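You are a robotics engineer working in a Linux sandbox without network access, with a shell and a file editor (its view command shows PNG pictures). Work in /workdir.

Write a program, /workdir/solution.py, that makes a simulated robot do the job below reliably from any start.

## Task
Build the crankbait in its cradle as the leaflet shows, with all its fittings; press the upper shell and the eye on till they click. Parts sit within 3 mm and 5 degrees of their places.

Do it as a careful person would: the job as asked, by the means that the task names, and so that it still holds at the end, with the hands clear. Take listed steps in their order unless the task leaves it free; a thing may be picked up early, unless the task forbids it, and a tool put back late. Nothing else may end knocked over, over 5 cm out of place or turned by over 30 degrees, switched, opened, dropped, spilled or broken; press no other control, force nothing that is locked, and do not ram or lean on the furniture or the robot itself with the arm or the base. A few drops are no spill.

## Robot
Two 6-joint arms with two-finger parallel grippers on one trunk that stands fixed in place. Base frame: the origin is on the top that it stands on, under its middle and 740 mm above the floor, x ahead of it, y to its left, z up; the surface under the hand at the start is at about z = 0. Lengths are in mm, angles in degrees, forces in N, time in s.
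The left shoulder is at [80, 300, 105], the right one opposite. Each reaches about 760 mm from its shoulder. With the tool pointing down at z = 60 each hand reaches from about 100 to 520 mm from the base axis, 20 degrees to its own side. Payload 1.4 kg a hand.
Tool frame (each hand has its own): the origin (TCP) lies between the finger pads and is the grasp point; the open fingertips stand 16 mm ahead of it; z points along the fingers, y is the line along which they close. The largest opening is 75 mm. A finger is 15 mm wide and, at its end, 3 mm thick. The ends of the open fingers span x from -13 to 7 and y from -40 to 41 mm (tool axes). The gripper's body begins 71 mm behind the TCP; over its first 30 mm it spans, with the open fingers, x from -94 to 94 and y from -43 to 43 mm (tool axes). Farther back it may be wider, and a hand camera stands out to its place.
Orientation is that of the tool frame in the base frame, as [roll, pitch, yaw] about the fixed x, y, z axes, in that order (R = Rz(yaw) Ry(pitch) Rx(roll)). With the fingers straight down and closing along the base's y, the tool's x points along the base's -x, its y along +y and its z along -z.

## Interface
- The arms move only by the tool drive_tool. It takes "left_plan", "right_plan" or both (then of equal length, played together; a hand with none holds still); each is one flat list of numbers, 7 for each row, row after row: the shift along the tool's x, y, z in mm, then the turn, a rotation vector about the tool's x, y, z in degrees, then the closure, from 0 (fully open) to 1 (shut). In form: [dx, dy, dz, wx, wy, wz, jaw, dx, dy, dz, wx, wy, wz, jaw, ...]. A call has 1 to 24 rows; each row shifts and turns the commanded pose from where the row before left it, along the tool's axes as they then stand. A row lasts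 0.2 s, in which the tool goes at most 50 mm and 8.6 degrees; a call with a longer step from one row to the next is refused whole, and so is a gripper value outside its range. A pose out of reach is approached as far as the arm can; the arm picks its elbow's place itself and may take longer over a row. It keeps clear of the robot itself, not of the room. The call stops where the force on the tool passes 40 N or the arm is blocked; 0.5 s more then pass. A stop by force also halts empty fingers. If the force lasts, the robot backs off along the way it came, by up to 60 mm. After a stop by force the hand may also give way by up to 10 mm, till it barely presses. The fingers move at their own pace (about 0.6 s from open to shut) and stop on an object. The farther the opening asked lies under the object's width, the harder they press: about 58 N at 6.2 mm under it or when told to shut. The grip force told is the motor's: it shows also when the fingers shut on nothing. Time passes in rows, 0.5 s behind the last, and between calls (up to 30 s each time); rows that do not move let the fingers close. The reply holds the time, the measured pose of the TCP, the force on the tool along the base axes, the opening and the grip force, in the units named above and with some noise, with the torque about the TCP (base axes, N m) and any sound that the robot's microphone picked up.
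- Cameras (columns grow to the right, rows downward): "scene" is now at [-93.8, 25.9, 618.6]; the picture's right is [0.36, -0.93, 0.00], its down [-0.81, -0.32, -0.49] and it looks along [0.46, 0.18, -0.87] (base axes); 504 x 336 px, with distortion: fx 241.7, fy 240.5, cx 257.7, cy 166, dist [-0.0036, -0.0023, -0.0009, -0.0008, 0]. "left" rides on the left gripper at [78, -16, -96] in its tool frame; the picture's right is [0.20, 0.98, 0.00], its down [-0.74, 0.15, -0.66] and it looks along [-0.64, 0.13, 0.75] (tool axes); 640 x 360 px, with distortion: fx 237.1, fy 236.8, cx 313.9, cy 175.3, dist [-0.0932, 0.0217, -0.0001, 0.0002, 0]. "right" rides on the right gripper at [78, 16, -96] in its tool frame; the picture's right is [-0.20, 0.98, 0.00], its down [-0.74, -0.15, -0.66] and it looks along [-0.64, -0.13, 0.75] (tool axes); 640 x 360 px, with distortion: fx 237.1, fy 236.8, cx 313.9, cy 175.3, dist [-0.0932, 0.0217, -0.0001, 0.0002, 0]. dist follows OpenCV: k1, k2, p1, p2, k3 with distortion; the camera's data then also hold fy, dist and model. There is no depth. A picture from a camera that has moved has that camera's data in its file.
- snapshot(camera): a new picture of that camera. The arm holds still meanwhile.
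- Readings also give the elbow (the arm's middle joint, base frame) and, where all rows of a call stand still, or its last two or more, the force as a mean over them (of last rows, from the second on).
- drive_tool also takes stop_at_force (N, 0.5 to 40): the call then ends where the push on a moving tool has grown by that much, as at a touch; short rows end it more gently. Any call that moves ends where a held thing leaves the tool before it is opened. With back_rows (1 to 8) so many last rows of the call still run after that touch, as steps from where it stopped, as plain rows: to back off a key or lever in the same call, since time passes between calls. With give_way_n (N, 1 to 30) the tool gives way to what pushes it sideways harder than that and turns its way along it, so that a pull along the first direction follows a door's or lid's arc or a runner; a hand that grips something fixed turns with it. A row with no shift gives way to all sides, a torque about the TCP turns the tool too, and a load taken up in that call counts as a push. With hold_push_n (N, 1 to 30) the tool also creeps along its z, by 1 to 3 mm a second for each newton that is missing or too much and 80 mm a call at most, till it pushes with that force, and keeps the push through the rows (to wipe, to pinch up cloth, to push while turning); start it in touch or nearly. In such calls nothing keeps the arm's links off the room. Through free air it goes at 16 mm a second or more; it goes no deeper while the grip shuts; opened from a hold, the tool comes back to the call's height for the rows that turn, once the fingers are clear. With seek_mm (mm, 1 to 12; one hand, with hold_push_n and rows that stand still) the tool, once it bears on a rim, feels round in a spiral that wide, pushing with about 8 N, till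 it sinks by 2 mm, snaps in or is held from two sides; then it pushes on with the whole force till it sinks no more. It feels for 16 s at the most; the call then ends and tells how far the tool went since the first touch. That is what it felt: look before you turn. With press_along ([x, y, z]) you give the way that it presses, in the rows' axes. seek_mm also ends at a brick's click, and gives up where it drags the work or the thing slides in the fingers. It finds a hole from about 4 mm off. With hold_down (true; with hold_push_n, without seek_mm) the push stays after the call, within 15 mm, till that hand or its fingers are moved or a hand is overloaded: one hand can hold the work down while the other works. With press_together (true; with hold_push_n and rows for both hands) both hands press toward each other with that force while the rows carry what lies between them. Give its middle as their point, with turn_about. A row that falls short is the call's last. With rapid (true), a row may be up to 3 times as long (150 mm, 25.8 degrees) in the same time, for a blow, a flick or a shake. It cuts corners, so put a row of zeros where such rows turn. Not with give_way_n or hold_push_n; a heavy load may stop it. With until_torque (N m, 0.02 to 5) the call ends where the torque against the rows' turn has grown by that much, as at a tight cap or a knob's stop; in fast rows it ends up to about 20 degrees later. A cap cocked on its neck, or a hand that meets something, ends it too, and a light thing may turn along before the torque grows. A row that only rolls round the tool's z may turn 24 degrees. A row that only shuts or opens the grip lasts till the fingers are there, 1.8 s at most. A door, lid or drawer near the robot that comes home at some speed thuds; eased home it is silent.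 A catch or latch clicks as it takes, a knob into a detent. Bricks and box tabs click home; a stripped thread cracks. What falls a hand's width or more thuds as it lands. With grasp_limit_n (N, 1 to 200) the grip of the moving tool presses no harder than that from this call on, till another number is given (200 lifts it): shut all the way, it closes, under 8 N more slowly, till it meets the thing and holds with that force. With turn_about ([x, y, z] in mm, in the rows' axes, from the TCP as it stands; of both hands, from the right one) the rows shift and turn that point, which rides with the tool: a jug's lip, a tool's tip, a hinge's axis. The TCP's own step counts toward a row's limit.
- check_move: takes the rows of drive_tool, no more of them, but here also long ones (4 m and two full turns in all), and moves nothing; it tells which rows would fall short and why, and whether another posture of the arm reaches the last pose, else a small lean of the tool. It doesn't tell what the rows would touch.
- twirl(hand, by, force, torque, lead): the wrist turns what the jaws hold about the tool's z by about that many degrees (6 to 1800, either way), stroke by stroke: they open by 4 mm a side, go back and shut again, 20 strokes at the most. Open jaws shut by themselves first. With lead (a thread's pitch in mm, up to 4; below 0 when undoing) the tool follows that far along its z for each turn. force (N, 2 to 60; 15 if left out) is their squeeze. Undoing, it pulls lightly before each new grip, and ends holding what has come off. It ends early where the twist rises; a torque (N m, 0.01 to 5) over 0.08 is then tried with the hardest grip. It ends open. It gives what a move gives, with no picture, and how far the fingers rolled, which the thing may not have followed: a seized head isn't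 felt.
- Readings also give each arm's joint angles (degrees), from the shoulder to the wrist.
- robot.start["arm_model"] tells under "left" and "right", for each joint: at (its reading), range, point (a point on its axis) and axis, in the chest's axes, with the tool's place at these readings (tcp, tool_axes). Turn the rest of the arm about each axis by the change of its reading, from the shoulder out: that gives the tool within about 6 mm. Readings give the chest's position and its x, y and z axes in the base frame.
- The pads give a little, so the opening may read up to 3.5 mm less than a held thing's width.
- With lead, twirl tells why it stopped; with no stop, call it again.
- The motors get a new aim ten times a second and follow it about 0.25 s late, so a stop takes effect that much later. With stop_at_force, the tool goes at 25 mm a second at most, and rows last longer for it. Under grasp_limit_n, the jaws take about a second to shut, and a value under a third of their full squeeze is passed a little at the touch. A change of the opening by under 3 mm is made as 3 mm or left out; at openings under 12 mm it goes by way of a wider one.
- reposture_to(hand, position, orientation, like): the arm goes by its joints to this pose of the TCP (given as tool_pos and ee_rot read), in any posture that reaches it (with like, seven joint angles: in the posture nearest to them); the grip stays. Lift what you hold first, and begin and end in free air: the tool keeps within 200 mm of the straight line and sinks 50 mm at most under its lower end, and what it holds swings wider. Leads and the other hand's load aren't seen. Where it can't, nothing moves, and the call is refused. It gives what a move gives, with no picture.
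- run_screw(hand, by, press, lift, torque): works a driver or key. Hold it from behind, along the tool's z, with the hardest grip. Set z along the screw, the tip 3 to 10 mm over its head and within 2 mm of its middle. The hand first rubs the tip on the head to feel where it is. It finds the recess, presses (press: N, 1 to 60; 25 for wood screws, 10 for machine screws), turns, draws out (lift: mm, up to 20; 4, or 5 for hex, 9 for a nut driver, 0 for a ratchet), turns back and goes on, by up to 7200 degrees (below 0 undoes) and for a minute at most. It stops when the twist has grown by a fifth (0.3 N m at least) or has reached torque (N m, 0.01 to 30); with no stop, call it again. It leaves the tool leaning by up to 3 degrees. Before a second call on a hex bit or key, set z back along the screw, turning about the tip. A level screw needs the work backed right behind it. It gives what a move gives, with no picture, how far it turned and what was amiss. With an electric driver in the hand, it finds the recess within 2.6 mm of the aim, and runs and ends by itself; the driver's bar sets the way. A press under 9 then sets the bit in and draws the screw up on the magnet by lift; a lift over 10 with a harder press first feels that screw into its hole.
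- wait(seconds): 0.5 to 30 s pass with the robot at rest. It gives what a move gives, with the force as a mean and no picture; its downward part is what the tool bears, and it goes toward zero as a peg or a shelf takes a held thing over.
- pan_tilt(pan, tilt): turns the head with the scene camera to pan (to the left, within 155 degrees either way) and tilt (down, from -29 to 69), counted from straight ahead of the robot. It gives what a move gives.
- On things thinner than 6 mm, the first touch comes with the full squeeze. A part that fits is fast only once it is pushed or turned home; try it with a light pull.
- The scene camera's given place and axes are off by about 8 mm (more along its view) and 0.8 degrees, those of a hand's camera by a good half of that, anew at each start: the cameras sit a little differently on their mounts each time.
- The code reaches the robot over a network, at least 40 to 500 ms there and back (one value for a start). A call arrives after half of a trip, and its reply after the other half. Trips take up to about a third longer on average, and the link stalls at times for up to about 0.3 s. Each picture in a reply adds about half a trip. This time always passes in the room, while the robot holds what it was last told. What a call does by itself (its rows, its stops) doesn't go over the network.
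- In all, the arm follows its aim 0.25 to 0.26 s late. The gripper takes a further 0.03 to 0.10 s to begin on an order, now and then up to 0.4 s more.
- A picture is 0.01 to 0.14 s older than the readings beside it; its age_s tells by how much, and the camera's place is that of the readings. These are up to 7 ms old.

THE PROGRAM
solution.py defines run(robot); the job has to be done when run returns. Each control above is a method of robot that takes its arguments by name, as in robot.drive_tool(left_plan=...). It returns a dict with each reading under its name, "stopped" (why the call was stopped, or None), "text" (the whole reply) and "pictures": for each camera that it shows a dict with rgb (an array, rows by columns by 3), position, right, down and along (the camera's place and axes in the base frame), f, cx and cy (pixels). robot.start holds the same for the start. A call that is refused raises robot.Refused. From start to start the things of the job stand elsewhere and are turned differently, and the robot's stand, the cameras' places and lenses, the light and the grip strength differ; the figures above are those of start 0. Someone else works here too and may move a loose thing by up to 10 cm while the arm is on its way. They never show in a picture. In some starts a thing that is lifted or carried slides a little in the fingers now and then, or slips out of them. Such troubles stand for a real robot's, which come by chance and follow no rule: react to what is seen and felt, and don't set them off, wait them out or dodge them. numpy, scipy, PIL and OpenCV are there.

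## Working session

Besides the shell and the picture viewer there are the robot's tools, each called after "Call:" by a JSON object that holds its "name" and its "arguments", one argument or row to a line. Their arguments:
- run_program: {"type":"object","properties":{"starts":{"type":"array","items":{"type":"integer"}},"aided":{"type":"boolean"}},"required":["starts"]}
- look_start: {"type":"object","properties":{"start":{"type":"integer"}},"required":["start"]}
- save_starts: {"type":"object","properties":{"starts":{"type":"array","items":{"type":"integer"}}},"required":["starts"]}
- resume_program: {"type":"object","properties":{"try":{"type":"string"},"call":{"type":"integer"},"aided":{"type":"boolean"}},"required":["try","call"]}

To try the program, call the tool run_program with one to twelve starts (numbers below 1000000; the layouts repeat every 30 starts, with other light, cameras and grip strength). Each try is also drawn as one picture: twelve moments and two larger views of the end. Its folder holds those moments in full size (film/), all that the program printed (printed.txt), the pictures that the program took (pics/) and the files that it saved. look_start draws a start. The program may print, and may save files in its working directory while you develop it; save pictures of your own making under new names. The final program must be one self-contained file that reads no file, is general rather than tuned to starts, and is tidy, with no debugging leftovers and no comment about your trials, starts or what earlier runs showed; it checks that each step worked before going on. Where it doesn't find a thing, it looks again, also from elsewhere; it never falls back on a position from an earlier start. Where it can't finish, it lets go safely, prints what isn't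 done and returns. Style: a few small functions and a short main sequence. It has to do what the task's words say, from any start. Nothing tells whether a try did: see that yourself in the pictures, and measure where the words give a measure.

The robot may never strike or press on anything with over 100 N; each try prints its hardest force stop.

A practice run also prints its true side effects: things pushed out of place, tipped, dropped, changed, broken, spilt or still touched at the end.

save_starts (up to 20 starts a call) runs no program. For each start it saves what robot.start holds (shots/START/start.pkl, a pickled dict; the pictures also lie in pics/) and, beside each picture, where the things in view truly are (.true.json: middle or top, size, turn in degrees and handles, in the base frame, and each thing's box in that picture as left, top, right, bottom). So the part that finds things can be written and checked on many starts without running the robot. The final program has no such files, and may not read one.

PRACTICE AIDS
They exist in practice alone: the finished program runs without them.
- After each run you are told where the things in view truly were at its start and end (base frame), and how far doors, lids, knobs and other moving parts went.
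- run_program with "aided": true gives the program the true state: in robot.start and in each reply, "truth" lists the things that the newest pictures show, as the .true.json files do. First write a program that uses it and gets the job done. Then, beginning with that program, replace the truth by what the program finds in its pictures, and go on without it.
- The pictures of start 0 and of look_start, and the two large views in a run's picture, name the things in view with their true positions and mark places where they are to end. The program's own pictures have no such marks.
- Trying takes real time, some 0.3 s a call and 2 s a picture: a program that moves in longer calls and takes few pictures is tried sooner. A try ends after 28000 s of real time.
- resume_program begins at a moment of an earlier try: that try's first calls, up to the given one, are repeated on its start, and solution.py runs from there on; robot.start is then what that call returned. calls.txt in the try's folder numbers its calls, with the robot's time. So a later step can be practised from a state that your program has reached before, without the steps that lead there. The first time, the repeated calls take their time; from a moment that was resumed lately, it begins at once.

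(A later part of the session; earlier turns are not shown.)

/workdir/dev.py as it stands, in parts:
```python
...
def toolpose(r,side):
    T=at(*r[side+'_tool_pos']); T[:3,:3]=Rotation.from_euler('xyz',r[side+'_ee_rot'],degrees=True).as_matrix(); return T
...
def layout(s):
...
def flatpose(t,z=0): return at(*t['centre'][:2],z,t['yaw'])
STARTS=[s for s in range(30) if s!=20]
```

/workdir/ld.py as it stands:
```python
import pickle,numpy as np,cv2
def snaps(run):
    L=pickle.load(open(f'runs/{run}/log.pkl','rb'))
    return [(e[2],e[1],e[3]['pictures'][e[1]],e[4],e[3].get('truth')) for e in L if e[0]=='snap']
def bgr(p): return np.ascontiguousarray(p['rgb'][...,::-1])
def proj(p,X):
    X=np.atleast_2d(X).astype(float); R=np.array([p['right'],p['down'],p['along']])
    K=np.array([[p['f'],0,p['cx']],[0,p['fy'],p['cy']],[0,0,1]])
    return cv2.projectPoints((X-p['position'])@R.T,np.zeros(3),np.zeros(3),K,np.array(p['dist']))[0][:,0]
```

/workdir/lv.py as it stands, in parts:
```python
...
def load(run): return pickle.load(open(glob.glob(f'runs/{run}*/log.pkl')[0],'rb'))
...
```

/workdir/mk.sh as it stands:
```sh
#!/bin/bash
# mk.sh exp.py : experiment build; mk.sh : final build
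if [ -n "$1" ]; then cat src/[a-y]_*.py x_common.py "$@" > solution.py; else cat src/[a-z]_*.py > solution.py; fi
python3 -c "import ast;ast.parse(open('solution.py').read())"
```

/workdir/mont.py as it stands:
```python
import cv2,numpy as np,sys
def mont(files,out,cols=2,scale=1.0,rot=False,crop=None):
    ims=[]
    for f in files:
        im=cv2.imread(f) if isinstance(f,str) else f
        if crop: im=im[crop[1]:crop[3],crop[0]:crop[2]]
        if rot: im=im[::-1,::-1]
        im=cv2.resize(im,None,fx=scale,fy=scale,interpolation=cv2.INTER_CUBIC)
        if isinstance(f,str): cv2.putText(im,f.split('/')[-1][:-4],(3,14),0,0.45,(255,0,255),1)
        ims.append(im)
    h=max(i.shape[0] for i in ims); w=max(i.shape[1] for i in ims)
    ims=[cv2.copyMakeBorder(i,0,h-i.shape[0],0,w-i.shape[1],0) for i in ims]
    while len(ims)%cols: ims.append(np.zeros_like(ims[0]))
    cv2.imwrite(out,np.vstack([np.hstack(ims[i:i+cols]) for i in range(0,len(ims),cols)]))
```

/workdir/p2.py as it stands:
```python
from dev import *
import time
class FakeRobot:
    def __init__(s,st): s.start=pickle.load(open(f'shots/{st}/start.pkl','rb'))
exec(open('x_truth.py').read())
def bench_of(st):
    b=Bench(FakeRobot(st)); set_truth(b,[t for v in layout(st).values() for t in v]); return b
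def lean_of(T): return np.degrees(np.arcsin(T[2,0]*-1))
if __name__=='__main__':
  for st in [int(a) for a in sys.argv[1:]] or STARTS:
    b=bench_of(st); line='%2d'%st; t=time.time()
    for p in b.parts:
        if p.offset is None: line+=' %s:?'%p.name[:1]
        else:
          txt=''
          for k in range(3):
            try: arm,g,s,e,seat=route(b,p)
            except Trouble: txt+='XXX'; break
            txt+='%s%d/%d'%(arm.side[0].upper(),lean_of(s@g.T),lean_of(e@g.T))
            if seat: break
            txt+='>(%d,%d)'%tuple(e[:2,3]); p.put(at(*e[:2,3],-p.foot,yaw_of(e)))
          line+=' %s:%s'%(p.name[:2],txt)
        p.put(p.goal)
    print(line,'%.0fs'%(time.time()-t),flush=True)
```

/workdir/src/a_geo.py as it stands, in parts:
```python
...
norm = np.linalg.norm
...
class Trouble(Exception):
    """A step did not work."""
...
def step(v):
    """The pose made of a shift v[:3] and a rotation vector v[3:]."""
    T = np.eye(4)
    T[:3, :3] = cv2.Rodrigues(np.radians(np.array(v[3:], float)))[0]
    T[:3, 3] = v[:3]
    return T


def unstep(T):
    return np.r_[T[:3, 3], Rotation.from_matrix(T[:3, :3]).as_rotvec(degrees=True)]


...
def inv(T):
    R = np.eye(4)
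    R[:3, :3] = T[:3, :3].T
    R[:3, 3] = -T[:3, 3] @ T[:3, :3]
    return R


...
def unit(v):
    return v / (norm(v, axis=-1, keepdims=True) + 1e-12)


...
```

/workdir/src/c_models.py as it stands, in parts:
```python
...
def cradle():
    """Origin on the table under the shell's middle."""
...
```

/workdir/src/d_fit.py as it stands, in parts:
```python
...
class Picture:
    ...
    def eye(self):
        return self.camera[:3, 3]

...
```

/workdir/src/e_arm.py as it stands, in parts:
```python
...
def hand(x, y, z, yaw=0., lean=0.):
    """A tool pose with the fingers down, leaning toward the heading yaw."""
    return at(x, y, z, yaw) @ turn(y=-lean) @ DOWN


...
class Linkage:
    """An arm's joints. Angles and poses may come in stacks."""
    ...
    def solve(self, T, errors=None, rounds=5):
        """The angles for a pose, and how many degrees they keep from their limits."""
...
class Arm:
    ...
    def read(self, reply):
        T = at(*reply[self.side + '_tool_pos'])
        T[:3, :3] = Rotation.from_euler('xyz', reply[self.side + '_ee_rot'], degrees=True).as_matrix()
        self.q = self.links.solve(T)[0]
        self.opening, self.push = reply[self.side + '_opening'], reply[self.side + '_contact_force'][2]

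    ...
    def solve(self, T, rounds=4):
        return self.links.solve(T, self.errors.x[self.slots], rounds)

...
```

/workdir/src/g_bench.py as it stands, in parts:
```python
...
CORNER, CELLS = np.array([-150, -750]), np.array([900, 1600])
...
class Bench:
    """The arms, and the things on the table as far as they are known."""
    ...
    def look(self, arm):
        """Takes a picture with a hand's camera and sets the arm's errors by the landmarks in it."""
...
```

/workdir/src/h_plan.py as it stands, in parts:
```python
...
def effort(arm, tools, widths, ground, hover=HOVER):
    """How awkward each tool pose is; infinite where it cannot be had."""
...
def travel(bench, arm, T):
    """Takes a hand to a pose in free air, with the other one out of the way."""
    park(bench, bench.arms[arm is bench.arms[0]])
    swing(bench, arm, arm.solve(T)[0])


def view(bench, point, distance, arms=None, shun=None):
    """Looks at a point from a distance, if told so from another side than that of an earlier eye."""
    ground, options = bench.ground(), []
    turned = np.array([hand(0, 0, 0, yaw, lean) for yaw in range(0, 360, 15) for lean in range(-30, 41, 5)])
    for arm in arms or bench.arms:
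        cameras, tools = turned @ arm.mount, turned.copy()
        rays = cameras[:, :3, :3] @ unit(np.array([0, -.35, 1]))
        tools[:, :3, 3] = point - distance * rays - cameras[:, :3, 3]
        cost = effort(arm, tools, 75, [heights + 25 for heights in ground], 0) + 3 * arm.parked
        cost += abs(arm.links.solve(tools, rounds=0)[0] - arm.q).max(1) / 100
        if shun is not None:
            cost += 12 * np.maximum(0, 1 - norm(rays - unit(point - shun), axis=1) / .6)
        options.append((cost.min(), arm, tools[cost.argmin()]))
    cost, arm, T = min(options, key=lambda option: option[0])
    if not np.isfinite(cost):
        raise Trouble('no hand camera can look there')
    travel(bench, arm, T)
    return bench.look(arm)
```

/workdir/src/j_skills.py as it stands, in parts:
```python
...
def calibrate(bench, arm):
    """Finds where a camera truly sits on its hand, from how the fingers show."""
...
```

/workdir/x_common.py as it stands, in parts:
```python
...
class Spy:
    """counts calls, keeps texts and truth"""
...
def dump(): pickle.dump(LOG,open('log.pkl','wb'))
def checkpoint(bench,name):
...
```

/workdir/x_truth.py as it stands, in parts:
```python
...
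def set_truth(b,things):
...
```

View /workdir/v/b.png

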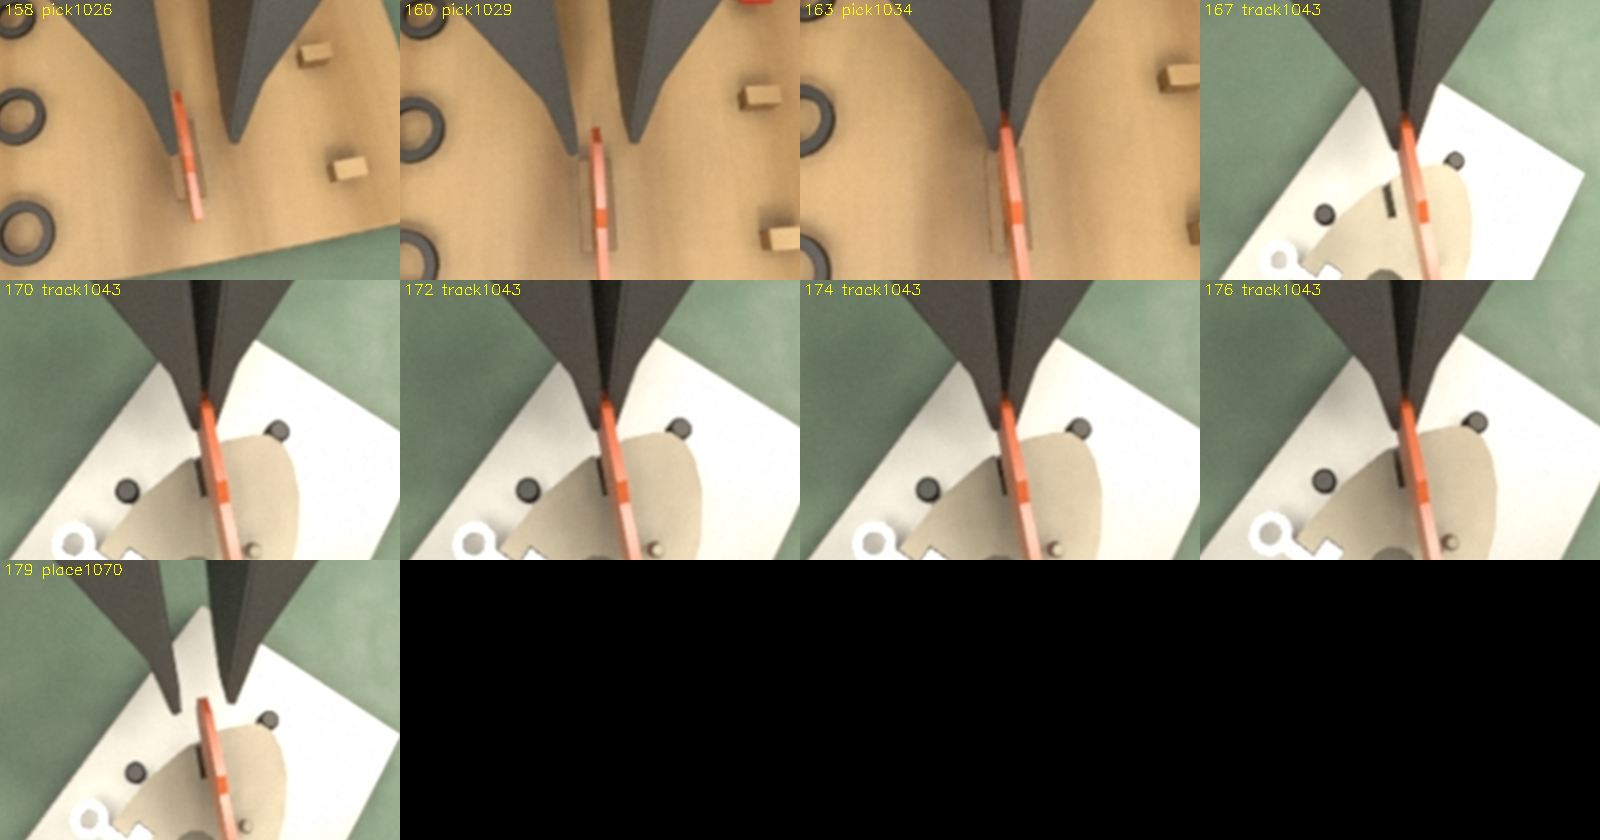

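```bash
cd /workdir && cat > t3.py <<'EOF'
from lv import *
import re
L=load(sys.argv[1]); st=int(glob.glob(f'runs/{sys.argv[1]}*')[0].split('start')[1])%30
S=pickle.load(open(f'shots/{st}/start.pkl','rb'))
for side in('left','right'):
    K=Linkage(S['arm_model'][side],S['chest position']); C=toolpose(S,side); print(side,unstep(C))
    for e in L:
        if e['kind']=='drive_tool' and side+'_plan' in e['kw']:
            rows=np.reshape(e['kw'][side+'_plan'],(-1,7))
            for r in rows: C=C@step(r[:6])
            T=toolpose(e['r'],side)
            if len(rows)>=12 and norm(rows[-1,:3])<15 and rows[-2,:6]@rows[-3,:6]<0 and rows[-4,:6]@rows[-3,:6]<0:
                print(e['n'],e['tag'],K.solve(T)[0].round(0),K.solve(T)[0]-K.solve(C)[0],(T-C)[:3,3].round(1),e['r'][side+'_contact_force'])
EOF
python3 t3.py 013; python3 - <<'EOF'
import pickle
L=pickle.load(open('/workdir/runs/013_start9/log.pkl','rb'))
for e in L:
    if e['kind']=='drive_tool' and e['n'] in(162,205,204): print(e['r']['text'])
EOF
```

```text
left [ 396.2   295.    118.8     0.16 -179.1     1.1 ]
29 lower shell [-16. -20. 143.  58.  82.  97.] [ 0.11  0.18  0.03 -0.08  0.01 -0.02] [-0.2 -0.4 -0.6] [-1.4, -0.1, -1.1]
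37 lower shell [ 47.  29.  90.  72.  94. -10.] [-0.01  0.38  0.07 -0.16  0.07  0.03] [ 0.1  0.2 -2.3] [-1.3, 2.5, -1.5]
41 lower shell [ 47.  29.  92.  70.  94. -10.] [ 0.12 -0.21 -0.26  0.74  0.06  0.09] [-1.2  0.5  2.9] [0.4, -0.9, 1.8]
right [ 395.9  -294.4   124.2    -0.33 -178.3    -1.09]
70 rattle 1 [-10.  29.  91.  70.  78.  62.] [ 0.18  0.14  0.4  -0.22 -0.02  0.24] [-1.2  1.4 -2.2] [-0.8, 1.1, -0.2]
78 rattle 1 [ 46.  34.  81.  65.  76. 103.] [-0.02  0.33 -0.03 -0.03 -0.02  0.13] [ 0.1 -0.  -2.2] [0.2, 0.1, 0.4]
80 rattle 1 [ 47.  37.  75.  71.  81. 105.] [ 0.16  0.27 -0.36  0.17  0.1   0.17] [-0.2  1.1 -0.5] [0.5, 0.6, -0.1]
84 rattle 1 [ 47.  39.  74.  71.  79. 103.] [ 0.14  0.3  -0.11 -0.13 -0.09  0.22] [-0.4  1.4 -1.6] [0.5, 0.4, -0.3]
92 rattle 2 [ 32.  27.  92.  76. 101. -41.] [ 0.13  0.42 -0.14  0.03 -0.14  0.12] [-0.4  1.1 -1.7] [-0.9, -0.8, -0.9]
100 rattle 2 [ 43.  33.  82.  66.  76. 101.] [ 0.15  0.09  0.18 -0.13  0.07  0.35] [-0.9  0.3 -1.6] [-0.7, -0.6, 0.0]
102 rattle 2 [ 44.  35.  77.  71.  80. 101.] [ 0.09  0.54 -0.16 -0.07  0.11  0.26] [ 0.2  0.6 -3.3] [-1.0, -1.5, -0.3]
106 rattle 2 [ 49.  42.  66.  81.  91. 108.] [-0.01  0.45 -0.53  0.32 -0.32  0.14] [-0.1  1.1 -0.7] [0.5, 1.7, 0.2]
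114 hanger 1 [ 38. -10. 129.  53.  95.  22.] [ 0.47  0.11 -0.06  0.11  0.11  0.37] [-1.1  1.2 -0.1] [-0.6, -0.8, -1.0]
122 hanger 1 [62. 35. 78. 61. 95. 30.] [ 0.13  0.52 -0.5   0.29  0.15  0.16] [-0.2  0.9 -1.4] [1.3, 3.2, 0.2]
124 hanger 1 [61. 35. 79. 60. 93. 29.] [ 0.02  0.74 -0.65  0.39 -0.12  0.25] [-0.2  1.  -2.2] [1.8, 3.8, 1.0]
128 hanger 1 [61. 35. 79. 59. 94. 30.] [ 0.01  0.36 -0.79  0.52  0.18  0.21] [1.  1.1 0.9] [-1.0, -1.7, -0.4]
136 hanger 2 [ 26. -13. 132.  54.  93.  10.] [ 0.68  0.15 -0.28  0.29  0.37  0.99] [-0.6  1.9  0.7] [-0.7, -1.0, -0.7]
137 hanger 2 [ 26. -13. 132.  53.  93.   9.] [ 0.67  0.25 -0.17  0.12  0.25  0.75] [-0.7  2.  -0.1] [0.3, -0.1, -0.5]
145 hanger 2 [56. 33. 80. 62. 94. 25.] [ 0.19  0.58 -0.56  0.33  0.05  0.34] [-0.7  1.5 -1.4] [-1.5, -2.5, -1.1]
147 hanger 2 [55. 32. 82. 60. 92. 25.] [ 0.21  0.66 -0.61  0.37  0.06  0.37] [-0.7  1.6 -1.7] [0.4, 0.4, -0.2]
151 hanger 2 [55. 32. 83. 59. 92. 25.] [ 0.33  0.34 -0.68  0.47  0.15  0.38] [-1.1  2.1  0.6] [0.6, 0.5, -0.5]
159 lip [  7.  11. 115.  63.  72.  71.] [ 0.44 -0.05  0.05  0.14 -0.04  0.43] [-1.4  2.   0.2] [0.2, 0.2, 0.4]
168 lip [ 81.  44.  66.  73. 111. -87.] [ 0.09  0.7  -1.27  0.96 -0.12  0.22] [-0.8  1.3  0.2] [-0.6, 0.3, 0.6]
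169 lip [ 81.  44.  67.  72. 111. -87.] [ 0.03  0.9  -1.54  1.01  0.23  0.25] [0.6 1.8 0.5] [-0.2, -1.6, -1.1]
171 lip [ 80.  44.  67.  72. 111. -87.] [ 0.02  1.04 -1.95  1.07 -0.06  0.26] [0.2 3.2 0.6] [-0.8, 2.6, 0.7]
175 lip [ 81.  43.  70.  70. 113. -87.] [ 0.31 -0.39 -2.31  2.04  2.14  0.28] [ 3.3  3.2 16.6] [-1.2, -4.4, 3.9]
184 fin [-14.  -1. 126.  64.  83.  59.] [ 0.51 -0.31  0.29  0.17 -0.03  0.69] [-1.5  2.5  0.2] [0.7, -0.1, -0.5]
185 fin [-13.   0. 125.  64.  83.  59.] [ 0.7  -0.38  0.4   0.07 -0.03  0.76] [-1.6  3.3  0. ] [-1.8, -0.1, -0.4]
186 fin [-14.   0. 124.  64.  83.  59.] [ 0.63 -0.38  0.37  0.12 -0.08  0.88] [-1.5  3.3  0.2] [-0.3, 0.3, -0.4]
194 fin [33. 34. 83. 67. 81. 89.] [ 0.28  0.52 -0.53  0.45  0.04  0.56] [-0.7  1.7 -1.2] [-2.3, -1.1, 0.9]
195 fin [34. 33. 84. 67. 81. 89.] [ 0.39  0.6  -0.55  0.33 -0.04  0.61] [-0.9  2.7 -1.5] [-1.6, -2.2, -0.7]
199 fin [33. 33. 85. 66. 80. 89.] [ 0.36  0.06 -0.28  0.1  -0.02  0.6 ] [-0.6  2.7  0.8] [1.1, -0.5, 0.3]
clock: 307.5
left_tool_pos: [116.9, 298.8, 221.6]
left_ee_rot: [179.9, 49.3, 179.6]
left_contact_force: [-0.1, -0.1, -0.2]
left_mean force: [0.12, -0.04, 0.1]
left_moment: [0.02, -0.02, -0.03]
left_opening: 65.3
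left_grasp_force: 0.0
left_joint angles: [-0.8, -69.8, 0.0, 114.9, 85.6, 89.1, -0.8]
left_elbow: [-168.1, 297.2, 195.9]
right_tool_pos: [305.1, -178.7, 36.3]
right_ee_rot: [-176.5, -19.9, 112.7]
right_contact_force: [-0.6, 0.0, 0.4]
right_mean force: [-0.57, -0.37, 0.02]
right_moment: [-0.01, 0.0, -0.25]
right_opening: 1.9
right_grasp_force: 27.5
right_joint angles: [6.8, 13.2, 0.0, 116.8, 59.2, 71.9, 72.1]
right_elbow: [140.2, -290.1, 362.1]
right joints allow a turn about the tool's z of: [40.0, -200.0]
chest position: [0.0, 0.0, 105.0]
chest axes: [[1.0, 0.0, 0.0], [0.0, 1.0, 0.0], [0.0, 0.0, 1.0]]
head pan, tilt: [7.7, 50.4]
clock: 414.4
left_tool_pos: [116.6, 299.0, 221.1]
left_ee_rot: [179.9, 49.2, 179.6]
left_contact_force: [-0.3, 0.3, -0.5]
left_moment: [0.01, 0.0, -0.02]
left_opening: 65.3
left_grasp_force: 0.1
left_joint angles: [-0.8, -69.9, 0.0, 115.0, 85.7, 89.2, -0.8]
left_elbow: [-167.9, 296.9, 195.9]
right_tool_pos: [149.0, -277.3, 237.8]
right_ee_rot: [169.1, 42.1, 170.8]
right_contact_force: [0.3, -0.2, 0.2]
right_moment: [0.04, -0.06, 0.07]
right_opening: 55.4
right_grasp_force: 0.1
right_joint angles: [26.1, -56.8, 0.0, 110.2, 85.1, 103.1, 26.2]
right_elbow: [-120.0, -388.0, 250.1]
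right hand out of reach, approached as far as the arm can: row 12 (row 12: joint 4 at its end (1 is at the shoulder); short by 13.0 mm and 3.0 degrees)
right joints allow a turn about the tool's z of: [0.0, 0.0]
chest position: [0.0, 0.0, 105.0]
chest axes: [[1.0, 0.0, 0.0], [0.0, 1.0, 0.0], [0.0, 0.0, 1.0]]
head pan, tilt: [7.7, 50.4]
```

```bash
cd /workdir && python3 - <<'EOF'
from dev import *
for s in STARTS:
    L=layout(s); b=L['lure fittings board'][0]; B=inv(flatpose(b)); o='%2d '%s
    for n in('ballast weight','rattle capsule'):
        for t in L.get(n,[]):
            c=t['centre']; o+='%s(%d,%d,%d)%s '%(n[0],*c,'t%d'%t['tilt'] if t['tilt'] else '')
    for n in('lower lure shell','upper lure shell'):
        for t in L.get(n,[]):
            c=t['centre']; o+='%s(%d,%d,%d)%s '%(n[0].upper(),*c,'t%d'%t['tilt'] if t['tilt'] else '')
    print(o)
EOF
```

```text
 0 b(384,-183,22) b(474,10,7)t90 r(368,-96,22) r(345,-185,22) L(231,495,19)t7 U(409,503,23)t5 
 1 b(360,-420,10)t180 b(404,-393,10) r(455,-332,22) r(387,-288,22) L(162,161,19)t7 U(368,320,19)t11 
 2 b(376,-116,22) b(349,-130,22) r(417,14,10) r(468,-188,10) L(424,496,24)t8 U(520,481,15)t18 
 3 b(231,-311,10) b(354,-202,22) r(450,-390,10) r(441,-253,22) L(149,185,22) U(345,208,23)t9 
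 4 b(474,-43,10) b(442,-145,22) r(379,-190,22) r(319,-21,10) L(151,461,22) U(310,503,21)t5 
 5 b(310,13,10) b(471,8,10) r(356,-92,22) r(470,-127,22) L(185,517,16)t19 U(377,463,22)t9 
 6 b(386,-399,22) b(484,-468,10) r(351,-392,22) L(138,102,10) U(367,210,19) 
 7 b(335,-208,22) b(421,-102,10) r(385,-82,10) L(313,498,17)t18 U(328,336,24)t10 
 8 b(383,-67,22) b(343,-182,10) r(466,-41,10) r(230,-77,5)t90 L(163,494,16)t16 U(360,422,21)t9 
 9 b(475,-212,10) b(470,-274,10) r(398,-287,10) r(336,-194,22) L(236,297,10) U(427,348,25) 
10 b(199,-28,10) b(191,15,10) r(426,-112,10) r(396,-28,22) L(126,475,17)t11 U(347,449,19) 
11 b(333,-12,10) b(228,-67,7)t90 r(378,-71,22) r(483,-97,10) L(270,478,15)t14 U(508,490,17)t16 
12 b(407,-159,7)t90 b(483,15,10) r(481,-86,22) L(309,461,22)t10 U(516,482,18)t9 
13 b(469,-120,10) b(479,-45,10) r(391,-66,22) r(214,-15,5)t90 L(161,548,10) U(381,461,18)t11 
14 b(182,-24,7)t90 b(340,-155,22) r(191,34,5)t90 L(221,475,20)t8 U(345,394,23)t9 
15 b(472,-118,10) b(428,-85,22) r(386,-74,22) r(357,-135,22) L(154,411,16)t19 U(348,495,23)t4 
16 b(400,-201,22) b(365,-155,22) r(235,-134,10) r(478,-243,10) L(218,463,18)t6 U(463,452,17)t9 
17 b(479,-434,22) b(419,-428,22) r(455,-290,10) L(194,42,19)t8 U(394,127,19) 
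18 b(354,-76,22) b(472,-64,10) r(470,-30,10) r(277,-181,10) U(366,510,19) 
19 b(435,-235,10) b(421,-188,22) r(234,-43,10) r(325,-34,10) L(265,388,17)t15 U(490,431,16)t15 
21 b(352,-189,10) b(361,18,7)t90 r(279,-1,22) r(390,-92,10) L(187,409,17)t11 U(371,402,22)t9 
22 b(427,-41,10) b(372,-89,22) r(323,-133,22) r(182,-63,10) L(279,396,22) U(281,558,19) 
23 b(473,-130,10) b(481,-46,10) r(231,-14,10) r(456,-192,10) L(233,475,28) U(344,491,25)t5 
24 b(143,-61,10) b(304,-88,22) r(295,-27,22) r(376,-33,10) L(177,282,10) U(276,470,22)t7 
25 b(369,-163,22) b(472,-15,10) r(231,-69,10) r(419,10,10) L(232,493,17)t7 U(469,519,19)t9 
26 b(272,-45,22) b(180,-77,10) r(272,-163,22) r(345,-84,22) L(257,358,24)t10 U(409,391,24)t11 
27 b(383,-14,22) b(468,-61,10) r(322,-193,10) r(369,-50,22) L(231,353,20)t8 U(480,466,16)t6 
28 b(427,-181,7)t90 b(265,-104,22) r(256,-66,22) r(485,-84,10) L(294,426,23)t10 U(490,484,19) 
29 b(390,6,10) b(483,-95,10) r(236,-31,10) r(348,-107,22) L(324,482,28) U(506,496,13)t14 
```

```bash
cd /workdir && cat > x5.py <<'EOF'
SURVEY = [(0, 330, 130), (0, 210, 300), (0, 220, 520), (0, 440, 500), (0, 440, 280),
          (1, 330, 40), (1, 190, -110), (1, 450, -70), (1, 440, -330), (1, 270, -390)]
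def run(robot):
  try:
    robot=Spy(robot); b=Bench(robot); set_truth(b,robot.start['truth'])
    for p in b.parts: p.offset=p.anchor=None
    x,y=np.mgrid[:CELLS[0],:CELLS[1]]+CORNER[:,None,None]
    b.clutter=np.clip(3*np.maximum(x-420,-360-y),100,300).astype(np.float32)
    for arm in b.arms: calibrate(b,arm)
    for arm in b.arms:
        c=b.cradle.T[:3,3]; view(b,c,300,[arm]); view(b,c,260,[arm],arm.T[:3,3])
        for a,x,y in SURVEY:
            if b.arms[a] is arm: view(b,np.array([x,y,0.]),300,[arm])
    checkpoint(b,'end')
  except Exception: traceback.print_exc()
  finally: dump()
EOF
sed -i "/print('fingers'/d" src/j_skills.py
./mk.sh x_truth.py x5.py
```

```text
(no output)
```

Call:
{"name": "run_program", "arguments": {
  "starts": [0,6],
  "aided": true
}}

```text
start 0: the program ran to its end; ended at 26 s after 19 calls; force stops 0; side effects: none; picture: runs/014_start0/film.png
truly, at the start (base frame, mm): lure cradle middle [301.0, 139.0, 11.0], turned -46.0 degrees; lower lure shell middle [231.0, 495.0, 19.0], turned 2.0 degrees; ballast weight middle [384.0, -183.0, 22.0], turned 37.0 degrees; rattle capsule middle [368.0, -96.0, 22.0], turned -30.0 degrees; hook hanger middle [303.0, -32.0, 23.0], turned -91.0 degrees; ballast weight middle [474.0, 10.0, 7.0], turned 156.0 degrees; rattle capsule middle [345.0, -185.0, 22.0], turned -15.0 degrees; hook hanger middle [302.0, -81.0, 23.0], turned -91.0 degrees; diving lip middle [371.0, -48.0, 26.0], turned -91.0 degrees; tail fin middle [303.0, -148.0, 23.0], turned -91.0 degrees; upper lure shell middle [409.0, 503.0, 23.0], turned 58.0 degrees; lure eye middle [373.0, -144.0, 22.0], turned -91.0 degrees; lure shell board middle [348.0, 464.0, 9.0], turned -98.0 degrees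; lure fittings board middle [364.0, -99.0, 11.0], turned -91.0 degrees; leaflet middle [595.0, 114.0, 133.0], turned -88.0 degrees; blue t-shirt middle [354.0, 687.0, 30.0], its own corners (two of the hem, then the upper outer ends) [[388.0, 800.0, 3.0], [296.0, 692.0, 2.0], [311.0, 678.0, 14.0], [429.0, 726.0, 1.0]], the middle of its top edge [325.0, 624.0, 5.0], 19% lying open
truly, at the end (base frame, mm): lure cradle middle [301.0, 139.0, 11.0], turned -46.0 degrees; lower lure shell middle [231.0, 495.0, 19.0], turned 2.0 degrees; ballast weight middle [384.0, -183.0, 22.0], turned 37.0 degrees; rattle capsule middle [368.0, -96.0, 22.0], turned -30.0 degrees; hook hanger middle [303.0, -32.0, 23.0], turned -91.0 degrees; ballast weight middle [474.0, 10.0, 7.0], turned 156.0 degrees; rattle capsule middle [345.0, -185.0, 22.0], turned -15.0 degrees; hook hanger middle [302.0, -81.0, 23.0], turned -91.0 degrees; diving lip middle [371.0, -48.0, 26.0], turned -91.0 degrees; tail fin middle [303.0, -148.0, 23.0], turned -91.0 degrees; upper lure shell middle [409.0, 503.0, 23.0], turned 58.0 degrees; lure eye middle [373.0, -144.0, 22.0], turned -91.0 degrees; leaflet middle [595.0, 114.0, 133.0], turned -88.0 degrees; lure shell board middle [348.0, 464.0, 9.0], turned -98.0 degrees; lure fittings board middle [364.0, -99.0, 11.0], turned -91.0 degrees
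Traceback (most recent call last):
  File "solution.py", line 1176, in run
    if b.arms[a] is arm: view(b,np.array([x,y,0.]),300,[arm])
                         ~~~~^^^^^^^^^^^^^^^^^^^^^^^^^^^^^^^^
  File "solution.py", line 1003, in view
    raise Trouble('no hand camera can look there')
<run_path>.Trouble: no hand camera can look there

start 6: the program ran to its end; ended at 30 s after 19 calls; force stops 0; side effects: none; picture: runs/014_start6/film.png
truly, at the start (base frame, mm): lure cradle middle [317.0, -150.0, 11.0], turned 40.0 degrees; lower lure shell middle [138.0, 102.0, 10.0], turned 85.0 degrees; ballast weight middle [386.0, -399.0, 22.0], turned -68.0 degrees; rattle capsule middle [351.0, -392.0, 22.0], turned 168.0 degrees; hook hanger middle [307.0, -338.0, 23.0], turned -88.0 degrees; ballast weight middle [484.0, -468.0, 10.0], turned -74.0 degrees; hook hanger middle [309.0, -388.0, 23.0], turned -88.0 degrees; diving lip middle [376.0, -350.0, 26.0], turned -88.0 degrees; tail fin middle [314.0, -454.0, 23.0], turned -88.0 degrees; upper lure shell middle [367.0, 210.0, 19.0], turned -37.0 degrees; lure eye middle [384.0, -446.0, 22.0], turned -88.0 degrees; blue t-shirt middle [354.0, 387.0, 30.0], its own corners (two of the hem, then the upper outer ends) [[388.0, 500.0, 3.0], [296.0, 392.0, 2.0], [311.0, 378.0, 14.0], [429.0, 426.0, 1.0]], the middle of its top edge [325.0, 324.0, 5.0], 19% lying open; lure fittings board middle [372.0, -401.0, 11.0], turned -88.0 degrees; leaflet middle [598.0, -223.0, 133.0], turned -90.0 degrees; lure shell board middle [267.0, 154.0, 9.0], turned -89.0 degrees; striped lure body middle [443.0, 640.0, 36.0], turned -90.0 degrees
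truly, at the end (base frame, mm): lure cradle middle [317.0, -150.0, 11.0], turned 40.0 degrees; lower lure shell middle [138.0, 102.0, 10.0], turned 85.0 degrees; ballast weight middle [386.0, -399.0, 22.0], turned -68.0 degrees; rattle capsule middle [351.0, -392.0, 22.0], turned 168.0 degrees; ballast weight middle [484.0, -468.0, 10.0], turned -74.0 degrees; diving lip middle [376.0, -350.0, 26.0], turned -88.0 degrees; tail fin middle [314.0, -454.0, 23.0], turned -88.0 degrees; upper lure shell middle [367.0, 210.0, 19.0], turned -37.0 degrees; lure eye middle [384.0, -446.0, 22.0], turned -88.0 degrees; lure shell board middle [267.0, 154.0, 9.0], turned -89.0 degrees; blue t-shirt middle [354.0, 387.0, 30.0], its own corners (two of the hem, then the upper outer ends) [[388.0, 500.0, 3.0], [296.0, 392.0, 2.0], [311.0, 378.0, 14.0], [429.0, 426.0, 1.0]], the middle of its top edge [325.0, 324.0, 5.0], 19% lying open; lure fittings board middle [372.0, -401.0, 11.0], turned -88.0 degrees
Traceback (most recent call last):
  File "solution.py", line 1176, in run
    if b.arms[a] is arm: view(b,np.array([x,y,0.]),300,[arm])
                         ~~~~^^^^^^^^^^^^^^^^^^^^^^^^^^^^^^^^
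  File "solution.py", line 1003, in view
    raise Trouble('no hand camera can look there')
<run_path>.Trouble: no hand camera can look there
```

```bash
cd /workdir && python3 - <<'EOF'
s=open('src/h_plan.py').read()
i=s.index('def view(')
s=s[:i]+'''def view(bench, point, distance, arms=None, shun=None):
    """Looks at a point from about a distance, if told so from another side than that of an earlier eye."""
    ground, options = [heights + 25 for heights in bench.ground()], []
    turned = np.array([hand(0, 0, 0, yaw, lean) for yaw in range(0, 360, 15) for lean in range(-30, 56, 5)])
    for arm, farther, aside in itertools.product(arms or bench.arms, (1, .85, 1.25), (0, -.55, .55)):
        cameras, tools = turned @ arm.mount, turned.copy()
        rays = cameras[:, :3, :3] @ unit(np.array([aside, -.35, 1]))
        tools[:, :3, 3] = point - farther * distance * rays - cameras[:, :3, 3]
        cost = effort(arm, tools, 75, ground, 0) + 3 * arm.parked + 8 * abs(farther - 1) + 3 * abs(aside)
        cost += abs(arm.links.solve(tools, rounds=0)[0] - arm.q).max(1) / 100 + 6 * (1 + rays[:, 2])
        if shun is not None:
            cost += 12 * np.maximum(0, 1 - norm(rays - unit(point - shun), axis=1) / .6)
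        options.append((cost.min(), arm, tools[cost.argmin()]))
    cost, arm, T = min(options, key=lambda option: option[0])
    if not np.isfinite(cost):
        raise Trouble('no hand camera can look there')
    travel(bench, arm, T)
    return bench.look(arm)
'''
open('src/h_plan.py','w').write(s)
EOF
cat > p3.py <<'EOF'
from p2 import *
import dev
exec(open('x5.py').read().split('def run')[0])
b=bench_of(0)
for p in b.parts: p.offset=p.anchor=None
x,y=np.mgrid[:CELLS[0],:CELLS[1]]+CORNER[:,None,None]
b.clutter=np.clip(3*np.maximum(x-420,-360-y),70,300).astype(np.float32)
def tr(bench,arm,T):
    arm.q=arm.solve(T)[0]; C=T@arm.mount; print(arm.side,'tip',T[:3,3].round(),'cam',C[:3,3].round(),'along',C[:3,2],'q',arm.q.round())
dev.travel=tr; b.look=lambda a:None
for a,x,y in SURVEY:
    t=time.time()
    try: view(b,np.array([x,y,0.]),300,[b.arms[a]])
    except Trouble as e: print(e)
    print('   ',x,y,round(time.time()-t,1))
EOF
python3 p3.py
```

```text
left tip [281. 122. 179.] cam [306. 147. 299.] along [-0.22 -0.2  -0.96] q [  61.  -10.  109.   74.  114. -105.]
    330 130 0.2
left tip [269. 181. 158.] cam [296. 216. 275.] along [-0.23 -0.29 -0.93] q [ 54. -14. 115.  77. 110. -97.]
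    210 300 0.3
left tip [215. 455. 174.] cam [198. 475. 296.] along [ 0.13 -0.18 -0.97] q [ -12.  -27.  124.   76.  119. -104.]
    220 520 0.3
left tip [418. 439. 174.] cam [407. 463. 296.] along [ 0.08 -0.21 -0.97] q [  -4.    9.   94.   66.  118. -111.]
    440 500 0.2
left tip [390. 238. 174.] cam [393. 264. 296.] along [-0.03 -0.22 -0.97] q [  31.    1.  103.   68.  119. -106.]
    440 280 0.2
right tip [349.  -6. 177.] cam [357.  28. 299.] along [-0.06 -0.29 -0.96] q [ 31.  20.  77.  76.  66. 107.]
    330 40 0.2
right tip [ 204. -128.  139.] cam [192. -76. 253.] along [ 0.1  -0.44 -0.89] q [ 28. -13. 117.  77.  75.  88.]
    190 -110 0.2
right tip [ 325. -112.  157.] cam [330. -68. 275.] along [-0.04 -0.37 -0.93] q [18.  7. 96. 76. 70. 93.]
    450 -70 0.2
right tip [ 418. -304.  181.] cam [ 424. -347.  299.] along [-0.06  0.37 -0.93] q [  15.    9.   88.   78.  109. -106.]
    440 -330 0.2
right tip [ 258. -357.  136.] cam [ 253. -401.  254.] along [ 0.04  0.37 -0.93] q [ 12. -21. 125.  75. 110. -93.]
    270 -390 0.2
```

```bash
cd /workdir && sed -i 's/np.clip(3\*np.maximum(x-420,-360-y),100,300)/np.clip(np.maximum(2*(x-420),10*(-345-y)),70,600)/' x5.py && sed -i 's/np.clip(3\*np.maximum(x-420,-360-y),70,300)/np.clip(np.maximum(2*(x-420),10*(-345-y)),70,600)/' p3.py && python3 p3.py | grep tip && ./mk.sh x_truth.py x5.py
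```

```text
left tip [281. 122. 179.] cam [306. 147. 299.] along [-0.22 -0.2  -0.96] q [  61.  -10.  109.   74.  114. -105.]
left tip [269. 181. 158.] cam [296. 216. 275.] along [-0.23 -0.29 -0.93] q [ 54. -14. 115.  77. 110. -97.]
left tip [215. 455. 174.] cam [198. 475. 296.] along [ 0.13 -0.18 -0.97] q [ -12.  -27.  124.   76.  119. -104.]
left tip [418. 439. 174.] cam [407. 463. 296.] along [ 0.08 -0.21 -0.97] q [  -4.    9.   94.   66.  118. -111.]
left tip [390. 238. 174.] cam [393. 264. 296.] along [-0.03 -0.22 -0.97] q [  31.    1.  103.   68.  119. -106.]
right tip [349.  -6. 177.] cam [357.  28. 299.] along [-0.06 -0.29 -0.96] q [ 31.  20.  77.  76.  66. 107.]
right tip [ 204. -128.  139.] cam [192. -76. 253.] along [ 0.1  -0.44 -0.89] q [ 28. -13. 117.  77.  75.  88.]
right tip [ 325. -112.  157.] cam [330. -68. 275.] along [-0.04 -0.37 -0.93] q [18.  7. 96. 76. 70. 93.]
right tip [ 410. -290.  177.] cam [ 411. -325.  299.] along [-0.02  0.3  -0.96] q [  20.    8.   92.   75.  115. -101.]
right tip [ 373. -305.  156.] cam [ 374. -340.  277.] along [-0.02  0.3  -0.96] q [  19.   -1.  107.   70.  115. -102.]
```

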